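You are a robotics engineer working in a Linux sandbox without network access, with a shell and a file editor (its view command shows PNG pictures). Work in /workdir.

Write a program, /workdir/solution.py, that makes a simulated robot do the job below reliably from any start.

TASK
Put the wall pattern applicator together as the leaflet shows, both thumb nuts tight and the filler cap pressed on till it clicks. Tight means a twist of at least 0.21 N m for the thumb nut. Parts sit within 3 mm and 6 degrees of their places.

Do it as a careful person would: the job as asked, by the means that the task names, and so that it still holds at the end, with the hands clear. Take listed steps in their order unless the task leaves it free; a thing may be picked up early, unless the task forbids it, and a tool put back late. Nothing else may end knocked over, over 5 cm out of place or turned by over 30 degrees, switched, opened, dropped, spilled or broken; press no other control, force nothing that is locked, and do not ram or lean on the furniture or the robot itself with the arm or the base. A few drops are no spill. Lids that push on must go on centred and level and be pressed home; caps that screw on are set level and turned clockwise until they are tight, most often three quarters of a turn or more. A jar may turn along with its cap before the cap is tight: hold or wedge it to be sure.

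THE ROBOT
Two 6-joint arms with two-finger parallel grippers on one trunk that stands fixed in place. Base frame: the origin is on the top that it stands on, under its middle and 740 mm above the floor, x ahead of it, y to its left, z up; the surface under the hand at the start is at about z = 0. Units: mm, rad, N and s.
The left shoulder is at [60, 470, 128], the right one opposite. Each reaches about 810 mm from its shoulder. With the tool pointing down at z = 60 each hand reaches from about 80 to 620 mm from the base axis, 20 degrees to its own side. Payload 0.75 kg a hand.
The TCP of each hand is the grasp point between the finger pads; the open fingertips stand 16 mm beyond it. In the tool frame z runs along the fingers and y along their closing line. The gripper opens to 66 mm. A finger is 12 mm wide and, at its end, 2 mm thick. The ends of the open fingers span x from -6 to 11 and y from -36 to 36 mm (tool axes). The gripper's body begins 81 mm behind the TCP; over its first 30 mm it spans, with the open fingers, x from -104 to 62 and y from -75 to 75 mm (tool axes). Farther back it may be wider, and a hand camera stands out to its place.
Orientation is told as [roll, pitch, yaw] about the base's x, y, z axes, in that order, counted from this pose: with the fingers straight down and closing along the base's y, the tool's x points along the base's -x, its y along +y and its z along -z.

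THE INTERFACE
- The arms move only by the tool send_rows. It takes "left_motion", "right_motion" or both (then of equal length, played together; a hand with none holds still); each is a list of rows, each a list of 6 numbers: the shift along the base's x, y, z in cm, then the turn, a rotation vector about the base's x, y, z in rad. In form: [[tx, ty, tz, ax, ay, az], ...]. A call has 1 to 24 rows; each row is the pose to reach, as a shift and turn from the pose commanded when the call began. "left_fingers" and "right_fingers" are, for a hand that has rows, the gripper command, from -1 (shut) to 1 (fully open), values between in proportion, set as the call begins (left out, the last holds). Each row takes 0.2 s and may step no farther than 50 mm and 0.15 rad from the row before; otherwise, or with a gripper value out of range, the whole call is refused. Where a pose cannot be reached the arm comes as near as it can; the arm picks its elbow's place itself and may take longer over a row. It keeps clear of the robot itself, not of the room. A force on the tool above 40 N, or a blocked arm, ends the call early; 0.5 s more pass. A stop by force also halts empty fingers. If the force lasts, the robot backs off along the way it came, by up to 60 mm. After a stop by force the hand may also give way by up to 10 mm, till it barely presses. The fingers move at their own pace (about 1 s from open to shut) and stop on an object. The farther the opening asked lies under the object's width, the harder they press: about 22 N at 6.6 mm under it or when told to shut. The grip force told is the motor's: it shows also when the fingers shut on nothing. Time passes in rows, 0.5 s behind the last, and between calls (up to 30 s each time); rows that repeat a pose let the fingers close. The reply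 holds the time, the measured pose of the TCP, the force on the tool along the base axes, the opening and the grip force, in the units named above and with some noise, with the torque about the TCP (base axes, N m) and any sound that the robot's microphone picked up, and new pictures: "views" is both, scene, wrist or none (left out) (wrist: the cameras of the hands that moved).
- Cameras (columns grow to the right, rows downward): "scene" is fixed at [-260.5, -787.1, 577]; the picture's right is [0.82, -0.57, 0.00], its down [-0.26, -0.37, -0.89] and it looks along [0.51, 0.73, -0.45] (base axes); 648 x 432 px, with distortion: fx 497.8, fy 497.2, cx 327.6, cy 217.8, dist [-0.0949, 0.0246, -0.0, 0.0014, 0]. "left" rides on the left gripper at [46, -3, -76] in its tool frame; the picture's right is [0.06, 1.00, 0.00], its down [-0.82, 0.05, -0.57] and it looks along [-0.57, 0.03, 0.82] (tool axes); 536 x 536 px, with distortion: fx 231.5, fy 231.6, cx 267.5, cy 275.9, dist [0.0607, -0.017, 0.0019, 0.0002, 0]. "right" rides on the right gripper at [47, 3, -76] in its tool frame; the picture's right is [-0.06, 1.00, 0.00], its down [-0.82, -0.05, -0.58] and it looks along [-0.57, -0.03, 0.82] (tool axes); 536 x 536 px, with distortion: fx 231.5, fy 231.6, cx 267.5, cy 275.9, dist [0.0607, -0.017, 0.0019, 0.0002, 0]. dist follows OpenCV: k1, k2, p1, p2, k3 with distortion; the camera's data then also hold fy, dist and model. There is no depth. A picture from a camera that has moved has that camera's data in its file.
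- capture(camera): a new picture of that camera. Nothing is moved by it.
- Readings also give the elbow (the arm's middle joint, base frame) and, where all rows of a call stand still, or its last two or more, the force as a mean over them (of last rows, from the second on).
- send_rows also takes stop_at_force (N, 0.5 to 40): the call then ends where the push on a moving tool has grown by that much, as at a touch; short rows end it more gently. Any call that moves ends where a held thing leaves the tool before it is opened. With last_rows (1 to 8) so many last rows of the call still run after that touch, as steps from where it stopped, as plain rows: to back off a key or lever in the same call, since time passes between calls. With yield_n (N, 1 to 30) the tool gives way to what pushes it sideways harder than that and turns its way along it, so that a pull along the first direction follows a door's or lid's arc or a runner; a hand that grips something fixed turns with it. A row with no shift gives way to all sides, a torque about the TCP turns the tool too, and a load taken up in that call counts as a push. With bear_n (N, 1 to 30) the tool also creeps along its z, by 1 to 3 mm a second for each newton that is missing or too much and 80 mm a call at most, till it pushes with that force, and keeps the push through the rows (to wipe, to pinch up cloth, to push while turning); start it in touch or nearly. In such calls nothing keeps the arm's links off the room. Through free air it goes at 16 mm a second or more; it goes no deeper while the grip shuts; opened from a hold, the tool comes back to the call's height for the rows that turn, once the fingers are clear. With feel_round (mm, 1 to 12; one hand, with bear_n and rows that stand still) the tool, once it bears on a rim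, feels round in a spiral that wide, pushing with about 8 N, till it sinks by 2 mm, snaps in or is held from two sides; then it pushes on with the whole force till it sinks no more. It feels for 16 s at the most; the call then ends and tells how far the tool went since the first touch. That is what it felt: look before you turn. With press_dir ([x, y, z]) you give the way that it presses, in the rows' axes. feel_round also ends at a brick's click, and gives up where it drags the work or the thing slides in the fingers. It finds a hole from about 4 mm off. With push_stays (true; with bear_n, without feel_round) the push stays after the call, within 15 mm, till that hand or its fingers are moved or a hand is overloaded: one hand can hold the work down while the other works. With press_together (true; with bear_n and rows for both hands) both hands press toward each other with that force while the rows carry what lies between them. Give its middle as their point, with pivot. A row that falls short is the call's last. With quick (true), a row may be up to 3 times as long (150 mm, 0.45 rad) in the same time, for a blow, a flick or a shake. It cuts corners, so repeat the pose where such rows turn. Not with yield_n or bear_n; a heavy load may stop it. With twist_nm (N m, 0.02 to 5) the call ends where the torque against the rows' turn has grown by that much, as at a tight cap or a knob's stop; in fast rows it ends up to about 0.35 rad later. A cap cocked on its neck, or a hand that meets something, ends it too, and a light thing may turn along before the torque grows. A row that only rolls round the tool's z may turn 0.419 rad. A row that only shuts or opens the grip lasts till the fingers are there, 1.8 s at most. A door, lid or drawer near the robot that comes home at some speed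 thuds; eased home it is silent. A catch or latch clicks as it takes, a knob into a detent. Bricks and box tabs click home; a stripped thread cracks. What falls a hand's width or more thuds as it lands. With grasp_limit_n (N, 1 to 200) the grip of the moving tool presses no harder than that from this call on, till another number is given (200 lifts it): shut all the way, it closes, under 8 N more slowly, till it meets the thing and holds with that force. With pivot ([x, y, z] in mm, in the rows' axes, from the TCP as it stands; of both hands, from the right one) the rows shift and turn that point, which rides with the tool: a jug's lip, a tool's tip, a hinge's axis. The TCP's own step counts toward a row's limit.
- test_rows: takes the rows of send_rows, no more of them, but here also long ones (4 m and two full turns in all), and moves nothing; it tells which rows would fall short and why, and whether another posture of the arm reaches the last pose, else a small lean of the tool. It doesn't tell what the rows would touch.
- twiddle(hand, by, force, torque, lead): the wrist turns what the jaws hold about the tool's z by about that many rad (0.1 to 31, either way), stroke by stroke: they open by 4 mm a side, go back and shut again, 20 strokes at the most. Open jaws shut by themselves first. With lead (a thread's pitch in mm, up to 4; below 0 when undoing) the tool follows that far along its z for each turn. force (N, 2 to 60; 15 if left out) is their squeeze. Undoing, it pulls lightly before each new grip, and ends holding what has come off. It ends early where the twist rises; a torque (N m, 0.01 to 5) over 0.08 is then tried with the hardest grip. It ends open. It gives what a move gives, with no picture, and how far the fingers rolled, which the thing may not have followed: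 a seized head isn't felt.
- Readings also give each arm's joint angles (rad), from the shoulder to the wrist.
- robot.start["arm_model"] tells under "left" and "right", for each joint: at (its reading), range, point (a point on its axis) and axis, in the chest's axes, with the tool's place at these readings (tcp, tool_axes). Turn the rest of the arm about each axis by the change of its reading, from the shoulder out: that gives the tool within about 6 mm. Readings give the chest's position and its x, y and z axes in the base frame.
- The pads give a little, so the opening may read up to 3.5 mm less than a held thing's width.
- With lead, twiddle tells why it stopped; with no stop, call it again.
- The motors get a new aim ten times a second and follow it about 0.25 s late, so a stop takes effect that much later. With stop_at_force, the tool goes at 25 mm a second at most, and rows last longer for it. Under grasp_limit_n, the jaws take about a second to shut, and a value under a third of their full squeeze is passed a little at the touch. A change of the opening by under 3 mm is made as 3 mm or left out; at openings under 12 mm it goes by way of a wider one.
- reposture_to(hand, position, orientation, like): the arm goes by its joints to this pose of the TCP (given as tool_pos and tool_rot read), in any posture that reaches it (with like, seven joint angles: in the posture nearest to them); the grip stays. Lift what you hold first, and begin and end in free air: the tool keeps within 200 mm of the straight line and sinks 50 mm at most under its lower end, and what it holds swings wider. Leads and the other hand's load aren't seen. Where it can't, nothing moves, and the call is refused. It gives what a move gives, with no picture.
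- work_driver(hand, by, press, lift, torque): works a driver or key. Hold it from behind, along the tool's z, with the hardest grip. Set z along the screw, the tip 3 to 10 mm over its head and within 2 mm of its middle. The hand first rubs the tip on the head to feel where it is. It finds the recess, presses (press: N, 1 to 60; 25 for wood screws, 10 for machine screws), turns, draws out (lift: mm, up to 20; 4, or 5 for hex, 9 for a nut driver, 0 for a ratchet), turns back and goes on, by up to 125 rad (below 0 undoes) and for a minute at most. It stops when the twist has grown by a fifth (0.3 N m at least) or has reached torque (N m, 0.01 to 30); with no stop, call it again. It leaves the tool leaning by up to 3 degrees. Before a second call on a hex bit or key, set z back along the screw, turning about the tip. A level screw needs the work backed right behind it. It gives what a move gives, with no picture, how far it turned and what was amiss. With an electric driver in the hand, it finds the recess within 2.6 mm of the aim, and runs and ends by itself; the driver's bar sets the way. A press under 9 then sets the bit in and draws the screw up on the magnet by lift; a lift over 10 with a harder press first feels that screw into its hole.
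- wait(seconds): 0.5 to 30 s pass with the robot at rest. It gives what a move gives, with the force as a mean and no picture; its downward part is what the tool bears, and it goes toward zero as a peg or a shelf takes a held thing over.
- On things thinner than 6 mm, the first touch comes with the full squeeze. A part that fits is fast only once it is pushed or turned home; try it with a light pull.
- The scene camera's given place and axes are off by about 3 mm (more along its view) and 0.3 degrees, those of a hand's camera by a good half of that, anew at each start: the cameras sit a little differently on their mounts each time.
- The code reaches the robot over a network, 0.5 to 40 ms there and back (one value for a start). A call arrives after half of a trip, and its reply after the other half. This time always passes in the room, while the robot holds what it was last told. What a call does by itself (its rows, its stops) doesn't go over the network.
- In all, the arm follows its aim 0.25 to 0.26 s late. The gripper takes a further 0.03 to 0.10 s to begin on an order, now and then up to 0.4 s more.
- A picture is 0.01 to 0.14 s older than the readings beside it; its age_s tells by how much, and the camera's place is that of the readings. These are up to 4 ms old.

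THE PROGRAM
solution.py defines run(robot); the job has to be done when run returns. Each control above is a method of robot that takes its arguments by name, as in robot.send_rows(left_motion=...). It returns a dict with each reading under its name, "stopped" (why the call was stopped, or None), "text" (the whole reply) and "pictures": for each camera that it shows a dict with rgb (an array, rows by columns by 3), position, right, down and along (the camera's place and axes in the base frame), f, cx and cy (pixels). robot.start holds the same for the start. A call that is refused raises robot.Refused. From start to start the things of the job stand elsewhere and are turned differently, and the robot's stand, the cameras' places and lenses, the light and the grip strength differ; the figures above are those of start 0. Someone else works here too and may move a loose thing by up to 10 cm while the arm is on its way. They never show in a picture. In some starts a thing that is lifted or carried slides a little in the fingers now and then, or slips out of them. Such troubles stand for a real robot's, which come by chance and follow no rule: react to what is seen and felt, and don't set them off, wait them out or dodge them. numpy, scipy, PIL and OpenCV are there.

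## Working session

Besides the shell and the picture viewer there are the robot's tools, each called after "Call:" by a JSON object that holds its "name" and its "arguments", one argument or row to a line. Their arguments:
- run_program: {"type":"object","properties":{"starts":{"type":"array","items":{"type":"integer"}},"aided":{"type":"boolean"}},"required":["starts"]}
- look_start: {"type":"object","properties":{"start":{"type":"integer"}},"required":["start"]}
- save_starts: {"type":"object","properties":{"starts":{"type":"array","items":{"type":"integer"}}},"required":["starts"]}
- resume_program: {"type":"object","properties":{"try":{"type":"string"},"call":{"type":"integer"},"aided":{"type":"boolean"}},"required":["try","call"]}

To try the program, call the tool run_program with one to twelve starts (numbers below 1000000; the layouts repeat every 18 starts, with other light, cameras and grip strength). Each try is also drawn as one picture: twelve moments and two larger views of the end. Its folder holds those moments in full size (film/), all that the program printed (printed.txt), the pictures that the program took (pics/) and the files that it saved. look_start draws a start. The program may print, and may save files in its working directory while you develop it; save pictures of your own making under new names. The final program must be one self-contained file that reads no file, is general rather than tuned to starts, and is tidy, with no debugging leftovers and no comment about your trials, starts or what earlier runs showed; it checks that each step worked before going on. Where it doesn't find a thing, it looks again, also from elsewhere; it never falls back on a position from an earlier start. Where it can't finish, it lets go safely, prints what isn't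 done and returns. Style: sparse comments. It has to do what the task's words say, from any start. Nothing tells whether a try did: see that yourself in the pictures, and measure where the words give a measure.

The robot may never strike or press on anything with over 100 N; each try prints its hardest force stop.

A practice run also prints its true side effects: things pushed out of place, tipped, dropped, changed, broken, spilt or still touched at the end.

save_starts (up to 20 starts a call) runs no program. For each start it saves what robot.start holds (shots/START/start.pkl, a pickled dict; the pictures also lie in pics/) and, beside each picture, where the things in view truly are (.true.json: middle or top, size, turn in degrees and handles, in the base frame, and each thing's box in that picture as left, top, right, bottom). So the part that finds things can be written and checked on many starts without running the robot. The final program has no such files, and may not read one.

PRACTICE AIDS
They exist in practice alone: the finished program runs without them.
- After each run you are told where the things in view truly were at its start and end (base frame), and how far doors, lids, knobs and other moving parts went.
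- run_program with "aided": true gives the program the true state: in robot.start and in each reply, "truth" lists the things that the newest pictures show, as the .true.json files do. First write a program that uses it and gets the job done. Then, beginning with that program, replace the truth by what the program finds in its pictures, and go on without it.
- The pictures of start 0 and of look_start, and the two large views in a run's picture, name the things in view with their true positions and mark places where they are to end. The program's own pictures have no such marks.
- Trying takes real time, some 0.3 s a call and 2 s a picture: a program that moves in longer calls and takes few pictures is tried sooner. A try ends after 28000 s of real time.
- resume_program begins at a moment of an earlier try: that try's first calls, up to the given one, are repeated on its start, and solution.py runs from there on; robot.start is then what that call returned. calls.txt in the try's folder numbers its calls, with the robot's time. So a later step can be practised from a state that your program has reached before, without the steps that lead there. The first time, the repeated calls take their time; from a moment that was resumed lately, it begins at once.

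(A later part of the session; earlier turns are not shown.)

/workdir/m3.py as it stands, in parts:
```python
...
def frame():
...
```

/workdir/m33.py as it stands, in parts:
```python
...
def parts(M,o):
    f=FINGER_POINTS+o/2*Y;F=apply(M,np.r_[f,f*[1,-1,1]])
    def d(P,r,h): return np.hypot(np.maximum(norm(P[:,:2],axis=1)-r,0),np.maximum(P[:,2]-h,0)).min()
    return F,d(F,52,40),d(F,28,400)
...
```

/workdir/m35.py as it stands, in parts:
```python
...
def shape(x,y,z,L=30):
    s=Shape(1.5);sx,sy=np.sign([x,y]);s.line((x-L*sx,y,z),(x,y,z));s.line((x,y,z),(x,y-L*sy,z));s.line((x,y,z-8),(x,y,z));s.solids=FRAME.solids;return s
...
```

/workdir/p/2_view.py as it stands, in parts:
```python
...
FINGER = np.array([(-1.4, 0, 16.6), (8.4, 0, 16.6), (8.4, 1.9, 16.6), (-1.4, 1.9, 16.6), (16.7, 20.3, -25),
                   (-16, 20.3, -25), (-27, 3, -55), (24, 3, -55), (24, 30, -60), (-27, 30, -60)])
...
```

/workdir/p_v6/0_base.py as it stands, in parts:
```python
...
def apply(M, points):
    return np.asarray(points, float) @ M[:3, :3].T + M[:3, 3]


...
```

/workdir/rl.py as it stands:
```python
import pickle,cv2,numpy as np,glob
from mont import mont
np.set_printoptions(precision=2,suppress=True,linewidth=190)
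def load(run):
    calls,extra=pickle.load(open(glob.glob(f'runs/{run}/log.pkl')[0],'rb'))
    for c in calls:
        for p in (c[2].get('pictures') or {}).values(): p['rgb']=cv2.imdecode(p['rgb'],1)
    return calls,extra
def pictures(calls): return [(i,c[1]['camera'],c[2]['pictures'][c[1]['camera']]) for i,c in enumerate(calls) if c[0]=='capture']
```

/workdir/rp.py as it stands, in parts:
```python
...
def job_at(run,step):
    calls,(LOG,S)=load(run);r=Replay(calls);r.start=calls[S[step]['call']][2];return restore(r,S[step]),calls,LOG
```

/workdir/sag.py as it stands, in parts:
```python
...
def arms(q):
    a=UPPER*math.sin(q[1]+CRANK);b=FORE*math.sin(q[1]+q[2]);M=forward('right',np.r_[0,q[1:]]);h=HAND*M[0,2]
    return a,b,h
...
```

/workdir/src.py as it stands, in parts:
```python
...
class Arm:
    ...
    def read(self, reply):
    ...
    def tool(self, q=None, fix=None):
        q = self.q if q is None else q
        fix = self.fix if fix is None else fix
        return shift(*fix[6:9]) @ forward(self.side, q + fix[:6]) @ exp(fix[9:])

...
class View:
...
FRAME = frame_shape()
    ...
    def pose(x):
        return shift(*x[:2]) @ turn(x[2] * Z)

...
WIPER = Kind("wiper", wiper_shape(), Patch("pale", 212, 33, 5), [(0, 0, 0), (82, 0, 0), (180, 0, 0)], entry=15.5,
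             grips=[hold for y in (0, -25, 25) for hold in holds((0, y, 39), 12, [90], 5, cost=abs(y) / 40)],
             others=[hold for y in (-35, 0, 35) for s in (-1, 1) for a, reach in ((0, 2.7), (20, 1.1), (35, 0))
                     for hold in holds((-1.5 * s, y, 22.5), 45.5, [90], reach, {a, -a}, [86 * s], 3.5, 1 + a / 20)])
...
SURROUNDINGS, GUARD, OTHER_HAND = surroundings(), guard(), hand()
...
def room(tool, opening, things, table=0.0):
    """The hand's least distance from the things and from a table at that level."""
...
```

View /workdir/v/b.png

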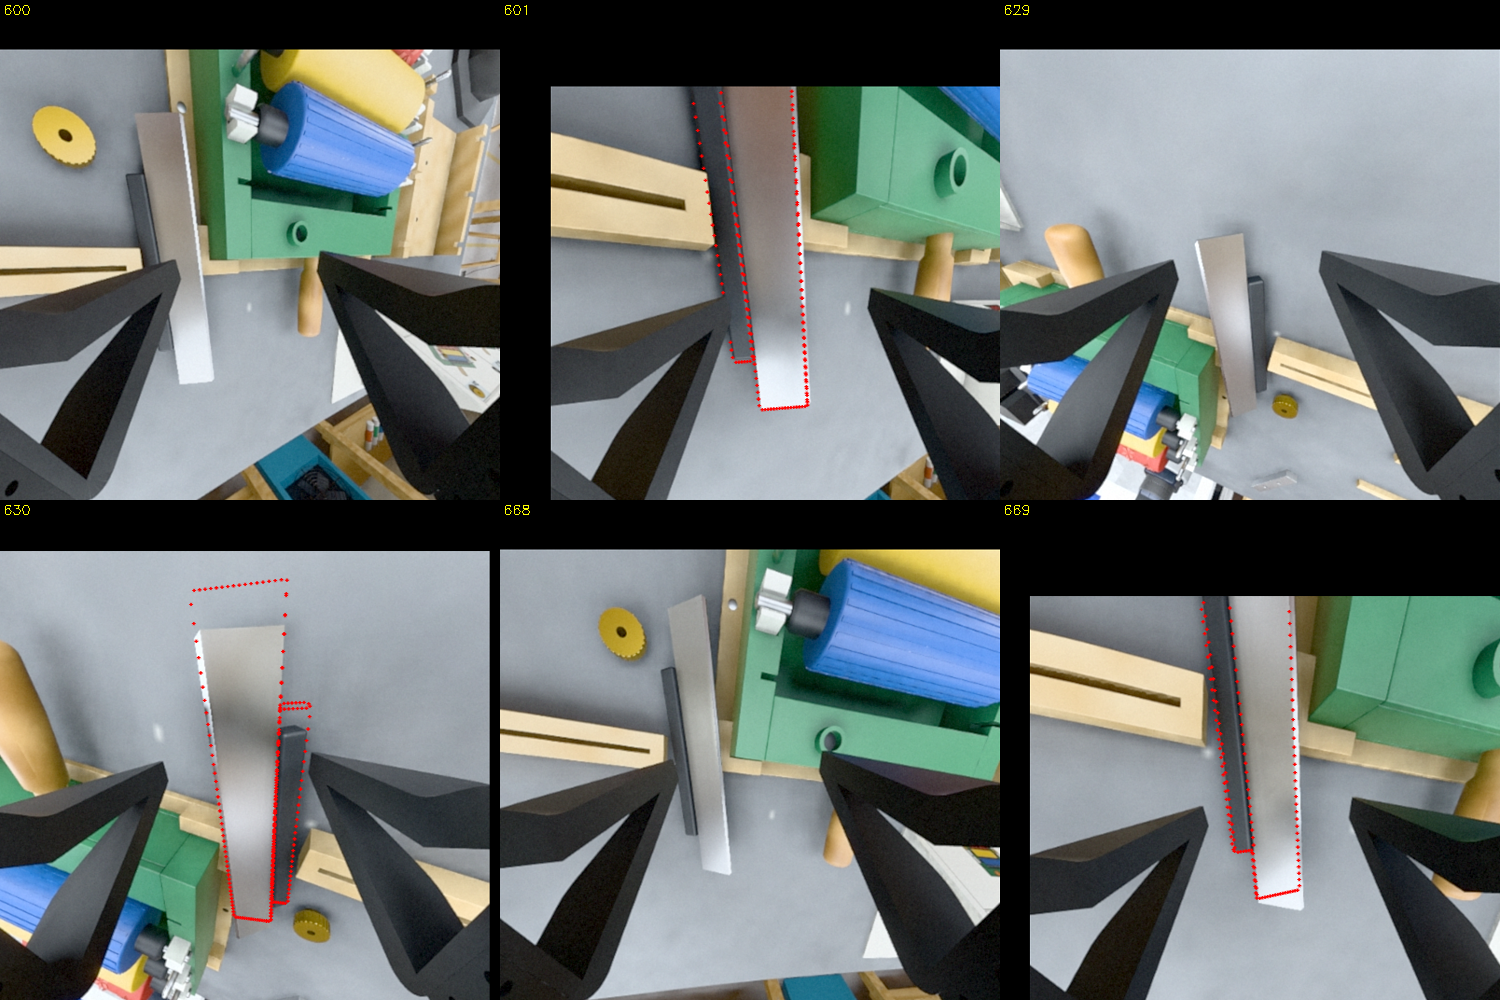

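View /workdir/v/a.png

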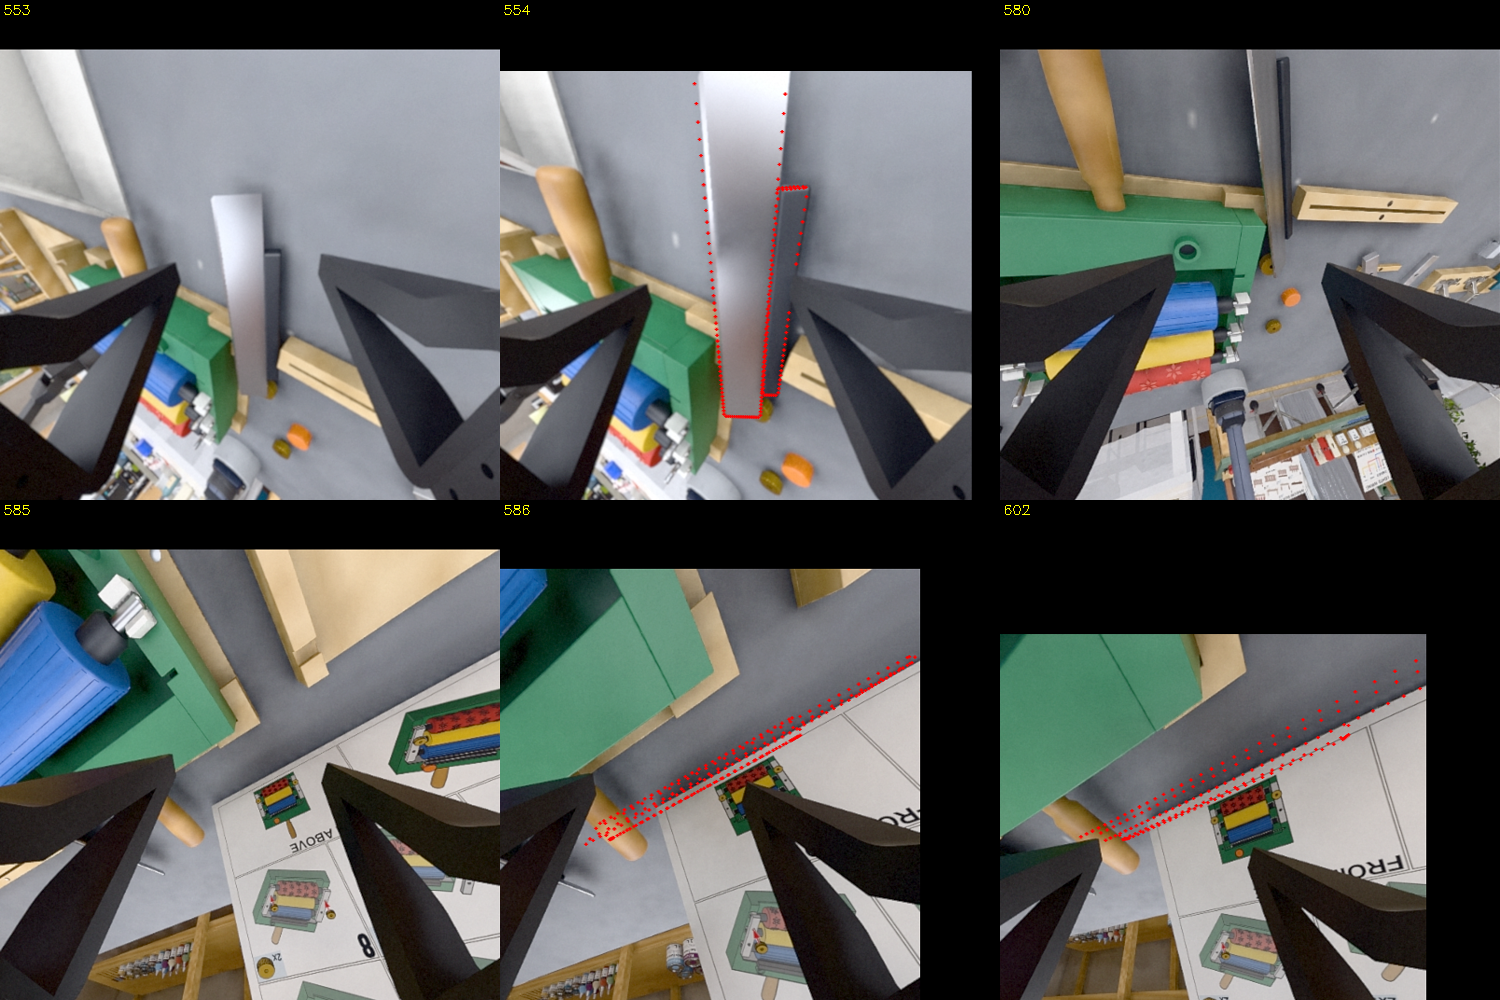

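```bash
cd /workdir; sed -n '/^FRAME = frame_shape/,$p' p/3_parts.py | head -5; ls p; sed -n '/^Patch/,$p' p/3_parts.py | head -5; cat p/5_plan.py
```

```text
FRAME = frame_shape()
0_base.py
1_arm.py
2_view.py
3_parts.py
4_calib.py
5_plan.py
6_find.py
7_job.py
7_job2.py
8_run.py


# ---------------------------------------------------------------- parts and ways to hold them

Hold = namedtuple("Hold", "pose width cost")
Patch = namedtuple("Patch", "tint length width level")
HALVES = [np.eye(4), turn(math.pi * Z)]
ROUND = [turn(a * DEG * Z) for a in range(0, 360, 30)]
UPRIGHT = (-54, -47, *range(-40, 41, 10), 47, 54)
AROUND, DIAMETERS = [side + tilt for side in (-90, 0, 90, 180) for tilt in UPRIGHT], range(0, 180, 15)


def holds(centre, width, spins, reach, tilts=UPRIGHT, leans=(0,), ahead=2.0, cost=0.0):
    """Tool poses in a part's axes; the fingertips pass the centre by reach."""
    return [Hold(shift(*centre) @ turn(lean * DEG * Y) @ turn((spin + flip) * DEG * Z) @ DOWN @ turn(tilt * DEG * Y)
                 @ shift(-ahead, 0, reach - 16.6), width, cost)
            for lean in leans for spin in spins for flip in (0, 180) for tilt in tilts]


class Kind:
    """A sort of thing: how it looks from above, how it can lie, how it is held to go in and otherwise."""

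    def __init__(self, name, shape, patch, turns=((0, 0, 0),), propped=(), lifts=(0,), twins=HALVES, grips=(),
                 others=(), askew=0, entry=0, loose=1):
        self.name, self.shape, self.patch, self.lifts, self.twins = name, shape, patch, lifts, twins
        self.grips, self.holds = list(grips), [*grips, *others]
        self.entry, self.loose = entry, loose  # it enters its seat so far and is let go so far above it
        self.long = patch.length > patch.width
        extent = np.ptp(shape.cloud, axis=0)
        self.lengthwise = turn((extent[1] > 2 * extent[0]) * math.pi / 2 * Z)
        self.rests, self.propped = [self.settled(angles) for angles in turns], [self.settled(a) for a in propped]
        tips = [(0, 0, 0)] + [s * askew * DEG * axis for axis in (X, Y) for s in (-1, 1) if askew]
        self.landings = [(rest, self.grounded(turn(tip) @ rest))  # set down askew, it falls into its rest
                         for rest, angles in zip(self.rests, turns) if sum(angles) % 90 == 0 for tip in tips]

    def settled(self, angles):
        return self.grounded(turn(np.multiply(angles, DEG)) @ self.lengthwise)

    def grounded(self, M):
        """The pose with that orientation that touches the table at the origin."""
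        return shift(*-apply(M, self.shape.middle)[:2], -apply(M, self.shape.cloud)[:, 2].min()) @ M

    @cached_property
    def stances(self):
        """The poses to try at a patch of its tint."""
        poses, yaws = [], (-2, 0, 2, 178, 180, 182) if self.long else range(0, 360, 10)
        for rest, yaw in itertools.product(self.rests + self.propped, yaws):
            M = turn(yaw * DEG * Z) @ rest
            if all(apart(M @ twin, other)[1] > 0.01 for twin in self.twins for other in poses):
                poses.append(M)
        return poses


def roller(name, tint, radius, end):
    return Kind(name, roller_shape(radius, end), Patch(tint, 149, 48, 35), propped=[(0, 7, 0), (0, 14, 0)],
                lifts=(15, 0), entry=14, loose=2, grips=holds((0, 0, 0), 50, [90], 3, leans=(-27, -20, 0, 20, 27)))


BLOCK = Kind("bearing block", block_shape(), Patch("pale", 20, 20, 14),
             [(0, 0, 0), (90, 0, 0), (0, 90, 0), (180, 0, 0)], askew=20, entry=12, loose=3,
             grips=holds((0, 0, 13), 14, [0], 3),
             others=holds((0, 0, 10), 14, [0], 3, AROUND, cost=1) + holds((0, 0, 12), 20, [90], 2, AROUND, cost=1.5))
SPONGE, PATTERN, SCOOP = ROLLERS = [roller("sponge roller", "yellow", 25.15, 73.8),
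                                    roller("pattern roller", "red", 25.15, 74.4),
                                    roller("scoop roller", "blue", 25.6, 73.6)]
WIPER = Kind("wiper", wiper_shape(), Patch("pale", 212, 33, 5), [(0, 0, 0), (82, 0, 0), (180, 0, 0)], entry=15.5,
             grips=[hold for y in (0, -25, 25) for hold in holds((0, y, 39), 12, [90], 5, cost=abs(y) / 40)],
             others=[hold for y in (-35, 0, 35) for s in (-1, 1) for a, reach in ((0, 2.7), (20, 1.1), (35, 0))
                     for hold in holds((-1.5 * s, y, 22.5), 45.5, [90], reach, {a, -a}, [86 * s], 3.5, 1 + a / 20)])
BAR = Kind("keeper bar", bar_shape(), Patch("pale", 136, 20, 10), [(0, 0, 0), (90, 0, 0)], [(25, 0, 0)], (0, 8),
           askew=52, entry=20, grips=holds((0, 0, 7), 20, [0], 5) + holds((0, 0, 7), 20, [0], 2, cost=1.5),
           others=[hold._replace(pose=shift(z=5) @ turn(s * 90 * DEG * X) @ hold.pose)
                   for s in (-1, 1) for hold in holds((0, 0, 5), 10, [0], 3, cost=1)]
           + [hold for x in (-44, 44) for hold in holds((x, 0, 7), 20, [0], 5, (-30, 0, 30), cost=2)])
NUT = Kind("thumb nut", nut_shape(), Patch("yellow", 28, 28, 14), [(0, 0, 0), (40, 0, 0), (90, 0, 0), (180, 0, 0)],
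           askew=20, twins=ROUND, entry=10, grips=holds((0, 0, 10), 28, DIAMETERS, 6, [0], ahead=0),
           others=holds((0, 0, 10), 28, DIAMETERS, 5) + holds((0, 0, 9), 28, DIAMETERS, 2, AROUND, cost=1.5))
CAP = Kind("filler cap", cap_shape(), Patch("orange", 28, 28, 14), [(0, 0, 0), (90, 0, 0), (180, 0, 0)],
           askew=20, twins=ROUND, entry=8, loose=2, grips=holds((0, 0, 10), 28, DIAMETERS, 5),
           others=holds((0, 0, 8), 28, DIAMETERS, 2, AROUND, cost=1.5))
STAND, FULL_STAND = (Kind("wiper stand", stand_shape(full), Patch("wood", 236, 28, 14)) for full in (False, True))


class Part:
    def __init__(self, kind, pose=None):
        self.kind, self.shape, self.pose = kind, kind.shape, pose
        self.last = None  # where it was found at first, or last held
        self.known, self.seated, self.fast = pose is not None, False, False

    @property
    def middle(self):
        return apply(self.pose, self.shape.middle)

    def meets(self, other):
        points = apply(inv(other.pose) @ self.pose, np.r_[self.shape.cloud, [self.shape.middle]])
        return norm(self.middle - other.middle) < 14 or clearance(other.shape.solids, points) < -4.5

    def could_rest(self, work, sunk=8):
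        """Whether the table or the work bears it, or it is wedged there, sunk into nothing by over so many mm."""
        def gaps(things, points):
            return np.array([clearance(shape.solids, apply(inv(M), points)) for shape, M in things])

        cloud, (x, y, _) = apply(self.pose, self.shape.cloud), self.middle
        bottom = cloud[:, 2].min()
        underside = cloud if self.kind.long else np.array([(x, y, bottom)])
        borne = bottom < max(self.kind.lifts) + 9 or gaps(work, underside - 9 * Z).min() < 1.5
        near = gaps(ROBOT[:1] + work, cloud)
        return (borne or (abs(near) < 2.5).sum() > 1) and -30 < x < 750 and near.min() > -sunk


def surroundings():
    """The leaflet that leans beyond the frame's handle, and the jig, in the frame's axes."""
    shape = Shape(1)
    for k in range(9):
        shape.box((215 + 22 * k, 22, 0), (237 + 22 * k, 458, 30 * k + 35), grain=20)
    shape.box((-101, -135, 0), (153, 135, 6), grain=8)
    for x, s in itertools.product((-101, 112), (-1, 1)):
        shape.box((x, s * 94, 0), (x + 41, s * 135, 22), grain=4)
    return shape


def trunk(margin):
    """The robot's trunk, a mast that leans backwards."""
    shape = Shape(1)
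    shape.barrel((0, 0, 0), 52 + margin, 40 + margin)
    for z in range(0, 440, 40):
        shape.barrel((min(0, 0.37 * (95 - z)), 0, z), 29 + margin, 40)
    return shape


def body():
    """The robot's trunk and the feet of its arms."""
    shape = trunk(0)
    for side, (radius, height) in itertools.product(SIDE, ((105, 25), (78, 87), (63, 170))):
        shape.barrel((*shoulder(side)[:2], 0), radius, height)
    return shape


def guard():
    """The space round its trunk and its arms' feet that the robot keeps its hands out of."""
    shape = trunk(6)
    for side, (z, radius, height) in itertools.product(SIDE, ((0, 109, 25), (30, 119, 57))):
        shape.barrel((*shoulder(side)[:2], z), radius, height)
    return shape


def hand():
    shape = Shape(1)
    for box in *PALM, ((-16, -45, -25), (17, 45, 17)), ((-27, -55, -75), (25, 55, -25)):
        shape.box(*box, grain=12)
    return shape


SURROUNDINGS, GUARD, OTHER_HAND = surroundings(), guard(), hand()
ROBOT = [(body(), np.eye(4)), (GUARD, np.eye(4))]
FINGER_POINTS = np.array([FINGER[a] + t * (FINGER[b] - FINGER[a]) for t in np.linspace(0, 1, 9)
                          for a, b in ((0, 1), (2, 3), (2, 4), (3, 5), (0, 6), (1, 7))])


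def room(tool, opening, things, table=0.0):
    """The hand's least distance from the things and from a table at that level."""
    fingers = FINGER_POINTS + opening / 2 * Y
    points = apply(tool, np.r_[fingers, fingers * [1, -1, 1], PALM_CORNERS])
    least = points[:, 2].min() - table
    solids, wrist = finger_solids(opening) + PALM_SOLIDS, apply(tool, -100 * Z)
    for shape, M in things:
        if norm(apply(M, shape.middle) - wrist) < shape.radius + 175:
            cloud = apply(inv(tool) @ M, shape.cloud)
            cloud = cloud[(np.abs(cloud[:, :2]) < 125).all(1) & (cloud[:, 2] < 36)]
            if len(cloud):
                least = min(least, clearance(solids, cloud), clearance(shape.solids, apply(inv(M), points)))
    return least


def passable(tool, opening, things, table, least):
    return all(room(shift(*up * way_out(tool)) @ tool, opening, things, table) > least for up in (0, 12, 30))


def table_under(part, pose):
    """The lowest level that the fingers may come to at this part; they may brush the table beside a long one."""
    return min(0, apply(pose, part.shape.cloud)[:, 2].min()) - 3 * part.kind.long


def workable(tool):
    return tool[2, 2] < -0.55 and abs(tool[2, 1]) < 0.65


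def strain(arm, tool):
    """How awkward it is for the arm to work at this pose; None where it cannot."""
    low = arm.solve(tool, -0.04)
    if low is None or not sound(arm.side, low) or arm.solve(shift(z=30) @ tool, -0.02) is None:
        return None
    margin = np.minimum(low - LOW, HIGH - low)
    gap = room(forward(arm.side, low), 36, ROBOT[1:], -np.inf) if norm(tool[:2, 3]) < 135 else np.inf
    return ((0.12 / (margin + 0.05)).clip(0.25).sum() - 1.5 + (low[5] / 2.5) ** 2 + 6 * max(0, 1.2 - low[2]) ** 2
            + 3.5 * (1 + tool[2, 2]) + 0.25 * max(0, 12 - gap))
```

```bash
cd /workdir; grep -n -E "DROP|TROUBLE|found|STEP| last |gripped| down " runs/043_start4006/log.txt | awk '/STEP 6/{f=0} /DROP/{f=1} f' | cut -c1-190 | sed 's/  */ /g' | head -75
```

```text
89:223 DROP bearing block [369.5 -26.82 77.27]
90:224 TROUBLE bearing block dropped for the test
91:234 found bearing block 0.92 [203.4 -90.75 21.45] [ 0.73 0.68 -0.07] None
94:238 last [0.65 0.62] [ 0. -0.21 0.22] [204.28 -75.61 4.13] None
97:243 last [0.62 0.62] [-0.04 -0.1 0.1 ] [204.37 -75.73 4.69] None
99:254 down 1.62 21.31 36.70
100:256 gripped 19.10 0.00 [ 3.74 -0.95 -0.33 0.01 0.02 0. ] [0.9 1. 0.8]
106:273 last [0.59 0.2 ] [0.18 0.09 0.06] [147.03 30.71 22.06] None
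107:273 TROUBLE bearing block it is not where it was
108:285 found bearing block 0.71 [206.15 -63.16 10.04] [-1. -0.01 -0. ] None
111:292 last [0.81 0.65] [-0.01 0. -0. ] [204.47 -61.03 15.31] None
113:299 down -0.18 1.68 30.00
114:300 gripped 19.10 0.00 [-1.08 -0.29 0.45 -0. -0. 0. ] [0.1 0.4 2.3]
115:301 TROUBLE bearing block the grip missed
116:314 found bearing block 0.79 [ 373.32 -106.48 10. ] [-1. 0. -0.] None
119:321 last [0.46 0.56] [-0.01 -0.05 -0.06] [371.46 -94.1 21.67] None
120:321 TROUBLE bearing block it is not where it was
121:333 found bearing block 0.75 [310.88 -26.66 72.96] [-0. -0. 1.] None
124:339 last [0.92 0. ] [0. 0. 0.] [319.7 -31.13 13.85] None
125:339 TROUBLE bearing block it is not where it was
126:391 found bearing block 0.84 [364.91 -29.47 70.84] [0.71 0.06 0.71] None
129:396 last [0.78 0.92] [ 0.07 0.04 -0.02] [375.63 -26.24 56.05] None
131:402 down -0.47 1.08 30.00
132:403 gripped 13.30 0.00 [-0.05 0.95 0.89 -0. 0. 0. ] [-1.1 0.3 1.3]
133:405 DROP bearing block [369.18 -26.7 121.51]
134:406 TROUBLE bearing block dropped for the test
135:418 found bearing block 0.91 [309.34 75.8 18.38] [-0.07 -1. -0.05] None
138:424 last [0.82 0.77] [ 0.02 -0.03 0.16] [298.77 81.48 19.32] None
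140:431 down -0.59 0.78 35.90
141:432 gripped 19.50 0.00 [ 0.67 -1.72 1.11 -0. -0. -0. ] [0.2 0.1 3.4]
142:434 DROP bearing block [339.96 -34.96 195.82]
143:435 TROUBLE bearing block dropped for the test
144:449 found bearing block 0.73 [159.66 13.76 10.06] [-1. 0.01 -0. ] None
147:457 last [0.62 0.89] [-0.1 -0.03 0.07] [149.07 24.83 11.19] None
150:462 last [0.72 0.35] [ 0.03 0.02 -0.03] [166.16 18.64 27.59] None
151:462 TROUBLE bearing block it is not where it was
152:474 found bearing block 0.77 [183.7 -35.63 8.38] [-0.93 -0.22 -0.28] None
155:481 last [0.38 0.57] [-0.13 0.14 -0.12] [181.68 -26.1 3.34] None
156:481 TROUBLE bearing block it is not where it was
157:534 found bearing block 0.82 [ 111.87 -633.89 10.04] [-1. 0. 0.] None
160:538 last [0. 0.] [0. 0. 0.] [ 122.14 -637.49 29.61] None
161:538 TROUBLE bearing block it is not where it was
162:550 found bearing block 0.73 [160.02 14.12 10.05] [-1. 0.01 -0. ] None
165:558 last [0.8 0.69] [-0.04 -0.12 -0.01] [162.01 10.02 11.99] None
167:567 down 0.72 1.41 30.00
168:568 gripped 19.10 0.00 [ 1.25 1.77 0.52 0. 0. -0.01] [0.6 0.3 2.9]
169:569 TROUBLE bearing block the grip missed
170:625 found bearing block 0.79 [ 322.78 -412.74 10. ] [-1. -0. 0.] None
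173:630 last [0.98 0.93] [ 0.05 0. -0.05] [ 329.32 -424.54 14.07] None
175:636 down 3.45 19.58 30.00
176:638 gripped 13.30 0.00 [ 1.6 -1.79 -2.92 0.01 -0.01 0. ] [ 0.1 0.3 -0.1]
182:654 last [0.9 0.91] [-0. -0.18 0.05] [321.63 -99.07 25.05] None
185:659 last [0.7 0.61] [ 0.46 -0.05 -0.11] [320.92 -98.46 26.21] None
187:666 down 0.83 0.80 35.90
188:667 gripped 19.10 0.00 [ 0.19 -0.61 0.48 -0. 0. -0. ] [-1.2 -1.2 2.8]
194:684 last [0.82 0.68] [0.02 0.01 0.04] [ 170.94 -183.12 8.05] None
196:692 down 0.37 1.50 35.90
197:693 gripped 19.10 0.00 [-0.56 -0.13 -0.75 0.01 0. -0.01] [0.2 0.2 4.4]
203:709 last [0.7 0.87] [-0.02 -0.02 0.24] [ 298.1 -137.03 1.76] None
205:716 down -0.23 1.70 30.00
206:717 gripped 13.30 0.00 [ 0.41 -0.49 0.63 -0. 0. -0. ] [-1. 0.6 3.3]
207:719 DROP bearing block [ 298.19 -137.46 59.84]
208:720 TROUBLE bearing block dropped for the test
210:722 STEP 4 bearing block t 1663.10
211:729 found bearing block 0.89 [ 312.65 -152.66 7.03] [ 0. 1. -0.] None
214:734 last [0.7 0.86] [ 0.02 0.03 -0.04] [ 308.93 -140.57 8.63] None
216:741 down -0.24 1.70 35.90
217:742 gripped 19.10 0.00 [-0.7 0.6 0.39 -0.01 -0. 0. ] [0.6 1. 2.7]
223:760 last [0.8 0.93] [-0.03 -0.08 0.04] [ 299.7 -139.66 2.35] None
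225:767 down 0.46 0.30 30.00
226:768 gripped 13.30 0.00 [ 0.85 -0.55 -0.17 -0. 0. 0.01] [-0.5 0. 5.1]
236:781 STEP 5 bearing block t 1778.00
239:785 last [0.88 0.99] [-0.04 -0.06 0.28] [ 247.2 -265.32 2.16] None
241:792 down -0.16 0.60 30.40
242:793 gripped 13.30 0.00 [ 1.19 1. 0.96 0. 0.01 -0.01] [ 0.5 -0.6 2.2]
```

```bash
cd /workdir; for r in 028 029 031 032 034 035 042 043; do echo -n "$r: "; cat runs/${r}_*/log.txt 2>/dev/null | grep TROUBLE | grep -i -E "left|slip|leaves|held" | awk '{print $3,$4}' | sort | uniq -c | tr '\n' ';'; echo; done; cat runs/036_*/printed.txt runs/040_*/printed.txt | sort | uniq -c | sort -rn | head -30; grep -n "Trouble" p/1_arm.py
```

```text
028:       2 bearing block;      1 keeper bar;      2 pattern roller;      2 thumb nut;      1 wiper it;
029:       2 bearing block;      5 thumb nut;      2 wiper it;
031:       2 bearing block;
032:       8 bearing block;      1 keeper bar;      3 pattern roller;      1 scoop roller;      1 sponge roller;
034:       1 bearing block;      1 pattern roller;      1 scoop roller;      2 thumb nut;
035:       2 it slipped;
042:       1 bearing block;      1 filler cap;      1 pattern roller;      4 thumb nut;
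043: 
     11 Trying the wiper again: it is not where it was
      7 Trying the thumb nut again: it is nowhere to be seen
      4 Trying the thumb nut again: it slipped out of the fingers
      3 Trying the bearing block again: it is not where it was
      2 Trying the thumb nut again: it is not where it was
      2 Trying the bearing block again: it slipped out of the fingers
      2 Traceback (most recent call last):
      2 
      1 TypeError: 'NoneType' object is not subscriptable
      1 Trying the wiper again: the grip missed
      1 Trying the wiper again: it slipped out of the fingers
      1 Trying the wiper again: it is not at its place
      1 Trying the wiper again: it does not sit right in the fingers
      1 Trying the thumb nut again: there is no way to hold it
      1 Trying the sponge roller again: it slipped out of the fingers
      1 Stopped: the fingers do not get down to it. Not done: keeper bar, thumb nut, thumb nut, filler cap
      1 Stopped: stopped in row 22 (left hand): the arm was blocked; the commanded pose is now the measured one. Not done: bearing block, bearing block, bearing block, bearing block, bearing block, bearing block, sponge roller, pattern roller, scoop roller, wiper, keeper bar, keeper bar, thumb nut, thumb nut, filler cap
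      1 Stopped: it is not where it was. Not done: wiper, keeper bar, keeper bar, thumb nut, thumb nut, filler cap
      1 Stopped: it is not where it was. Not done: thumb nut, filler cap
      1 During handling of the above exception, another exception occurred:
      1 <run_path>.Trouble: stopped in row 22 (left hand): the arm was blocked; the commanded pose is now the measured one
      1   File "solution.py", line 60, in apply
      1   File "solution.py", line 293, in swing
      1   File "solution.py", line 260, in follow
      1   File "solution.py", line 244, in play
      1   File "solution.py", line 229, in send
      1   File "solution.py", line 2037, in run
      1   File "solution.py", line 2030, in run
      1   File "solution.py", line 2004, in empty_hands
      1   File "solution.py", line 1431, in gap
77:            raise Trouble(str(refusal)) from None
85:                raise Trouble("it slipped out of the fingers")
87:            raise Trouble(self.stopped or "the arm fell short")
140:                raise Trouble("out of reach")
197:                raise Trouble("something is in the way")
```

```bash
cd /workdir; cat rp.py; sed -n 244,253p runs/043_start4002/log.txt | cut -c1-220; grep -h "found wiper stand" runs/043_start400[27]/log.txt | cut -c1-200;  sed -n 226,235p runs/043_start4007/log.txt | cut -c1-220
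```

```text
from rl import *
import src,time,os
exec(open('dev0.py').read(),src.__dict__)
from src import *
class Replay:
    """replays a log; motion calls are matched loosely: jump to the reading before the next capture"""
    Refused=KeyError
    def __init__(s,calls): s.calls=calls[:1];s.all=calls;s.start=calls[0][2];s.n=0
    def nextcap(s): return next((n for n in range(s.n+1,len(s.all)) if s.all[n][0]=='capture'),len(s.all))
    def send_rows(s,**kw):
        side='left' if 'left_motion' in kw else 'right';n=s.nextcap()
        return [c for c in s.all[:n] if c[0]!='capture'][-1][2]
    def capture(s,**kw):
        s.n=s.nextcap();s.calls=s.all[:s.n+1];assert s.all[s.n][1]==kw;return s.all[s.n][2]
def views_at(job,calls,ns):
    A={a.side:a for a in job.arms};V=[]
    for n in ns:
        a=A[calls[n][1]['camera']];a.read([c for c in calls[:n] if c[0]!='capture'][-1][2]);V.append(View(a,calls[n][2]['pictures'][a.side]))
    return V
def job_at(run,step):
    calls,(LOG,S)=load(run);r=Replay(calls);r.start=calls[S[step]['call']][2];return restore(r,S[step]),calls,LOG
586 DROP wiper [388.22 -87.19 191.6 ]
587 TROUBLE wiper dropped for the test
596 found wiper 0.91 [ 410.09 -121.07   17.04] [ 0.86  0.   -0.51] paint wiper [413.0, -118.0, 17.0] yaw -177.0 tilt 120
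596 plan wiper False right [ 0.28  0.57 -0.77] 3.29 [220.   0. 190.] [0.71 0.   0.71]
601 pick wiper score 0.66/350 [-6.36 -4.17  1.63 -0.06  0.08  0.1 ]
601 last [0.76 0.61] [-0.16 -0.25  0.18] [413.28 -99.69  22.13] paint wiper [413.0, -118.0, 17.0] yaw -177.0 tilt 120
601 plan wiper False right [ 0.28  0.57 -0.77] 2.85 [220.   0. 190.] [0.71 0.   0.71]
611 down 12.53 19.72 53.80
613 gripped 0.00 0.00 [  1.99   0.75 -13.2   -0.01  -0.01  -0.01] [ 0.4  1.  -0.3]
614 TROUBLE wiper the grip missed
71 found wiper stand 1.09 [ 406.54 -263.64   10.04] [ 0.   -0.01  1.  ] None
71 found wiper stand 1.12 [ 408.38 -158.17   10.  ] [0.01 0.01 1.  ] paint wiper [411.0, -160.0, 28.0] yaw -90.0 tilt 2
534 DROP wiper [403.69  13.79 133.85]
535 TROUBLE wiper dropped for the test
547 found wiper 0.89 [432.16 -12.1   16.29] [ 0.87  0.03 -0.5 ] paint wiper [434.0, -12.0, 18.0] yaw -171.0 tilt 117
547 plan wiper False right [-0.03 -0.56 -0.83] 3.88 [300.   0. 190.] [0.71 0.   0.71]
554 pick wiper score 0.56/421 [ 1.22 -0.07 -3.19 -0.08  0.03 -0.33]
554 last [0.7  0.54] [ 0.16 -0.25 -0.85] [429.38   9.39  30.15] paint wiper [434.0, -12.0, 18.0] yaw -171.0 tilt 117
554 plan wiper False right [-0.05 -0.56 -0.83] 3.44 [300.   0. 190.] [0.71 0.   0.71]
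564 down 9.18 20.60 54.10
566 gripped 0.00 0.00 [  5.55   2.06 -10.07   0.01   0.01   0.01] [2.  1.2 0.2]
567 TROUBLE wiper the grip missed
```

```bash
cd /workdir; cat p/1_arm.py
```

```text
# ---------------------------------------------------------------- one arm

HOP = [(9, 2), (16, 6), (16, 6), (11, 3), (7, 0), (3, 0), (1, 0), (0, 0), (0, 0), (0, 0)]


def way_out(tool):
    """The most upward direction that runs along the pads; beside an arm's foot, back along the fingers."""
    if min(norm((tool[:3, 3] - shoulder(side))[:2]) for side in SIDE) < 148:
        return -tool[:3, 2]
    way = Z - tool[2, 1] * tool[:3, 1] - 0.01 * tool[:3, 2]
    return way / norm(way)


class Arm:
    """Moves one arm by its true, calibrated tool pose, making up for the joints' friction."""

    def __init__(self, robot, side):
        self.robot, self.side, self.clicked = robot, side, False
        self.read(robot.start)
        self.command = placed(DOWN, forward(side, self.q + sag(self.q))[:3, 3])
        self.checks = 2  # how many moves have borne out the commanded pose
        self.fix = np.zeros(15)  # joint offsets, base shift, flange error
        self.sightings = []
        self.mount = inv(self.reading) @ camera_pose(robot.start["pictures"][side])
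        self.load = self.hold = None  # the part in the fingers and how it was taken
        self.held = self.origin = None  # its pose in the tool's axes and where it came from
        self.parked = False

    def read(self, reply):
        side = self.side
        M = shift(*reply[side + "_tool_pos"])
        M[:3, :3] = Rotation.from_euler("xyz", reply[side + "_tool_rot"]).as_matrix()
        self.reading = M @ DOWN
        self.q = np.delete(reply[side + "_joint angles"], 2)
        finer = inverse(side, self.reading)
        if finer is not None and np.abs(finer - self.q).max() < 0.01:
            self.q = finer
        self.width = reply[side + "_gripper_width"]
        self.force = np.array(reply[side + "_contact_force"])
        self.stopped, self.text = reply["stopped"], reply["text"]
        if heard := re.search("heard:.*(snap|click|pop)", self.text):
            self.clicked = heard[1] != "pop"

    def tool(self, q=None, fix=None):
        q = self.q if q is None else q
        fix = self.fix if fix is None else fix
        return shift(*fix[6:9]) @ forward(self.side, q + fix[:6]) @ exp(fix[9:])

    def solve(self, M, slack=0.0):
        """Joint readings that put the tool at M, or None."""
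        q = inverse(self.side, shift(*-self.fix[6:9]) @ M @ inv(exp(self.fix[9:])))
        if q is None:
            return None
        q -= self.fix[:6]
        return q if (q > LOW - slack).all() and (q < HIGH + slack).all() else None

    def reaches(self, M, slack=0.0):
        q = self.solve(M, slack)
        return q is not None and sound(self.side, q)

    def aim(self):
        aim = inverse(self.side, self.command)
        return self.q + sag(self.q) if aim is None else aim

    def send(self, poses, opening=None, **options):
        start, self.command = self.command, poses[-1]
        options[self.side + "_motion"] = [[float(v) for v in (*(M - start)[:3, 3] / 10, *log(M @ inv(start))[3:])]
                                          for M in poses]
        if opening is not None:
            options[self.side + "_fingers"] = float(np.clip(opening / 33 - 1, -1, 1))
        try:
            self.read(self.robot.send_rows(**options))
        except self.robot.Refused as refusal:
            self.command = start
            raise Trouble(str(refusal)) from None
        short = self.stopped or "out of reach" in self.text
        if short or "feel_round" in options:
            self.rebase()
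        if self.load:
            self.load.pose = self.load.last = self.tool() @ self.held
            if self.width < self.hold.width - 5 or "left the tool" in str(self.stopped):
                self.load.known, self.load = False, None
                raise Trouble("it slipped out of the fingers")
        if short and "feel_round" not in options:
            raise Trouble(self.stopped or "the arm fell short")

    def rebase(self):
        """Takes note that the robot now holds the arm where it is."""
        self.command, self.checks = forward(self.side, self.q + sag(self.q)), 1

    def play(self, aims, **options):
        """Sends the joints' aims as rows, with more rows between those that lie too far apart."""
        last, poses = self.aim(), []
        for aim in aims:
            distance, angle = apart(poses[-1] if poses else self.command, forward(self.side, aim))
            n = 1 + int(max(distance / 46, angle / 0.138))
            poses += [forward(self.side, last + (aim - last) * (k + 1) / n) for k in range(n)]
            last = aim
        for k in range(0, len(poses), 24):
            self.send(poses[k:k + 24], **options)

    def relax(self, **options):
        self.play([self.q + sag(self.q)], **options)

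    def follow(self, path, **options):
        """Runs through joint vectors, one a row, each joint's aim leading it by its friction."""
        start = mark = self.q
        way, aims = np.zeros(6), []
        lead = np.clip(self.aim() - start - sag(start), -friction(start), friction(start))
        for q in path:
            moving = np.abs(q - mark) > 2e-4
            way = np.where(moving, np.sign(q - mark), way)
            mark = np.where(moving, q, mark)
            lead = np.where(moving, way * friction(q), lead)
            aims.append(q + sag(q) + lead)
        self.play(aims, **options)
        slid = (way * (self.q - start) > 3e-4) | (np.abs(np.array(path) - start).max(0) > 0.02)
        self.checks += slid.sum() / 6
        self.command = forward(self.side, aims[-1] + slid * (self.q - path[-1]) / min(max(self.checks, 1), 6))

    def paced(self, way, step):
        """Samples way(0..1) into rows of at most step mm that ease out at the end."""
        ts = np.linspace(0, 1, 13)
        poses = [self.tool(way(t)) for t in ts]
        gaps = [apart(a, b) for a, b in zip(poses, poses[1:])]
        run = np.r_[0, np.cumsum([max(d / step, a / 0.1) + 1e-9 for d, a in gaps])]
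        ease = min(0.7, run[-1] / 2)
        marks = np.linspace(0, run[-1] - ease, math.ceil(run[-1] - ease) + 1)[1:]
        return [way(t) for t in np.interp([*marks, run[-1] - 0.3 * ease, run[-1], run[-1]], run, ts)]

    def straight(self, start, goal, step=30):
        twist = log(goal @ inv(start))[3:]
        slack = np.max([np.full(6, 0.06), LOW - self.q, self.q - HIGH], 0) + 0.01

        def way(t):
            q = self.solve(placed(turn(t * twist) @ start, (1 - t) * start[:3, 3] + t * goal[:3, 3]), slack)
            if q is None:
                raise Trouble("out of reach")
            return q
        return self.paced(way, step)

    def line(self, goal, step=30, **options):
        self.follow(self.straight(self.tool(), goal, step), **options)

    def arc(self, start, goal):
        return self.paced(lambda t: start + t * (goal - start), 36)

    def swing(self, q, **options):
        self.follow(self.arc(self.q, q), **options)

    def reposture(self, q):
        """Goes to these very joints; rows could bend a straight elbow the wrong way."""
        M = forward(self.side, q)
        angles = Rotation.from_matrix((M @ DOWN)[:3, :3]).as_euler("xyz")
        with suppress(self.robot.Refused):
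            self.read(self.robot.reposture_to(hand=self.side, position=M[:3, 3].tolist(), orientation=angles.tolist(),
                                              like=np.insert(q, 2, 0).tolist()))
            self.command = M
            if self.stopped:
                self.rebase()

    def step(self, shifts, twist=(0, 0, 0), **options):
        """Rows as plain shifts of the commanded pose."""
        turned = placed(turn(twist) @ self.command, self.command[:3, 3])
        self.send([shift(*move) @ turned for move in shifts], **options)

    def slide(self, move, **options):
        n = min(20, 1 + int(norm(move) / 2.5))
        self.step([move * min(1, (k + 1) / n) for k in range(n + 2)], **options)

    def meets(self, way=Z):
        """Whether something pushes the tool that way by more than the joints' friction."""
        return self.force @ way > 18

    def lower(self, distance):
        """Goes down in short steps and stops at a resistance."""
        n = math.ceil(distance / 3.5)
        for _ in range(n):
            if not self.meets():
                self.slide(-distance / n * Z)

    def align(self, goal, at=(0, 0, 0), within=0.5, angle=0.02, tries=6):
        """Corrects the pose by hops that always end the same way, which leaves the joints' friction the same."""
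        side = turn(heading(self, goal[:3, 3]) * Z)[:3, 1]
        for k in range(tries):
            tool = self.tool()
            twist = log(goal @ inv(tool))[3:]
            miss = apply(goal, at) - apply(tool, at)
            if k and norm(miss * [1, 1, 0.3]) < within + 0.08 * k and (norm(twist) < angle or k > 3):
                break
            twist *= norm(twist) > 0.8 * angle and k in (1, 3)
            move = (0.7 if k > 1 else 1) * miss - np.cross(twist, tool[:3, :3] @ at) + 3 * (k == 0) * Z
            self.step([move + up * Z + aside * side for up, aside in HOP], twist)
            if self.meets():
                raise Trouble("something is in the way")
        return apply(self.tool(), at) - apply(goal, at)

    def withdraw(self, distance, way=None):
        tool = self.tool()
        goal = shift(*distance * (way_out(tool) if way is None else way)) @ tool
        self.line(tool @ shift(z=-distance) if self.solve(goal, 0.07) is None else goal, 12)

    def roll(self, angle, pace, **options):
        """Turns about the tool's axis, clockwise as seen from the wrist for a positive angle."""
        n = max(1, math.ceil(abs(angle) / pace))
        self.send([self.command @ turn(angle * (k + 1) / n * Z) for k in range(n)], **options)

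    def tighten(self, torque):
        """Twists what the fingers hold clockwise; tells whether it took that torque. The fingers end open."""
        self.read(self.robot.twiddle(hand=self.side, by=1.2, force=60, torque=torque, lead=1.0))
        self.rebase()
        return "rose to the torque" in self.text

    def spring(self, at, force):
        """The change of the joints' aims that makes this point of the tool push with that force."""
        point = apply(self.tool(), at)
        return np.array([(apply(self.tool(self.q + 1e-4 * e), at) - point) @ force * 10 for e in np.eye(6)]) / STIFFNESS

    def grip(self, opening, **options):
        self.send([self.command], opening, **options)

    def look(self):
        return View(self, self.robot.capture(camera=self.side)["pictures"][self.side])
```

```bash
cd /workdir; cat > y1.py <<'E'
from rp import *
for run,n in (('043_start4002',611),('043_start4007',564)):
    job,calls,LOG=job_at(run,9)
    a=job.arms[1];a.read([c for c in calls[:n+1] if c[0]!='capture'][-1][2]);T=a.tool()
    st=job.parts[-1];print(run,'stand',st.middle,st.pose[:3,0],'frame',job.frame[:3,3])
    for s in (-1,1): print(' tip',apply(T,FINGER[1]*[1,s,1]+s*a.width/2*Y).round(1),apply(T,FINGER[0]*[1,s,1]+s*a.width/2*Y).round(1))
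    print(' room stand',room(T,a.width,[(st.shape,st.pose)],-99),'frame',room(T,a.width,[(FRAME,job.frame),(SURROUNDINGS,job.frame)],-99),'force',a.force)
    w=[e for e in LOG if e[2]=='wiper' and e[0]<=n][-1];M=w[7];print(' wiper',apply(M,[(0,0,0),(0,0,45),(0,-106,0),(0,106,0)]).round(1),apply(M,WIPER.shape.cloud)[:,2].min())
E
python3 y1.py 2>&1 | tail -20; cat p/0_base.py | sed -n '/^FINGER/,/^def /p' | head -20; grep -n "FINGER =\|PADS\b.*=\|TIPS" p/2_view.py p/0_base.py | head
```

```text
043_start4002 stand [ 406.54 -263.64   10.04] [0. 1. 0.] frame [262.47  26.82   0.  ]
 tip [ 447.1 -145.6    5.5] [ 456.2 -143.3    2.8]
 tip [ 444.9 -101.7   36.4] [454.  -99.3  33.7]
 room stand 25.34234722467135 frame 28.624499226463737 force [-8.3 -9.8 17.5]
 wiper [[ 413.3  -99.7   22.1]
 [ 415.  -138.5   -0.7]
 [ 519.2  -94.9   21.9]
 [ 307.4 -104.5   22.3]] -5.971093504394936
043_start4007 stand [ 408.38 -158.17   10.  ] [0.   1.   0.01] frame [263.75 131.46   0.  ]
 tip [476.1  13.7  34. ] [466.4  12.3  34.5]
 tip [480.7 -30.7   3.4] [471.  -32.    3.9]
 room stand 29.17525502559033 frame 43.05026562149186 force [-10.1 -13.4  16.7]
 wiper [[429.4   9.4  30.2]
 [434.5 -29.3   7.7]
 [534.   25.7  26.1]
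 [324.7  -6.9  34.2]] -0.11790502923184576
p/2_view.py:122:FINGER = np.array([(-1.4, 0, 16.6), (8.4, 0, 16.6), (8.4, 1.9, 16.6), (-1.4, 1.9, 16.6), (16.7, 20.3, -25),
p/2_view.py:125:PADS, TIPS = 12 * Z, 16.6 * Z
```

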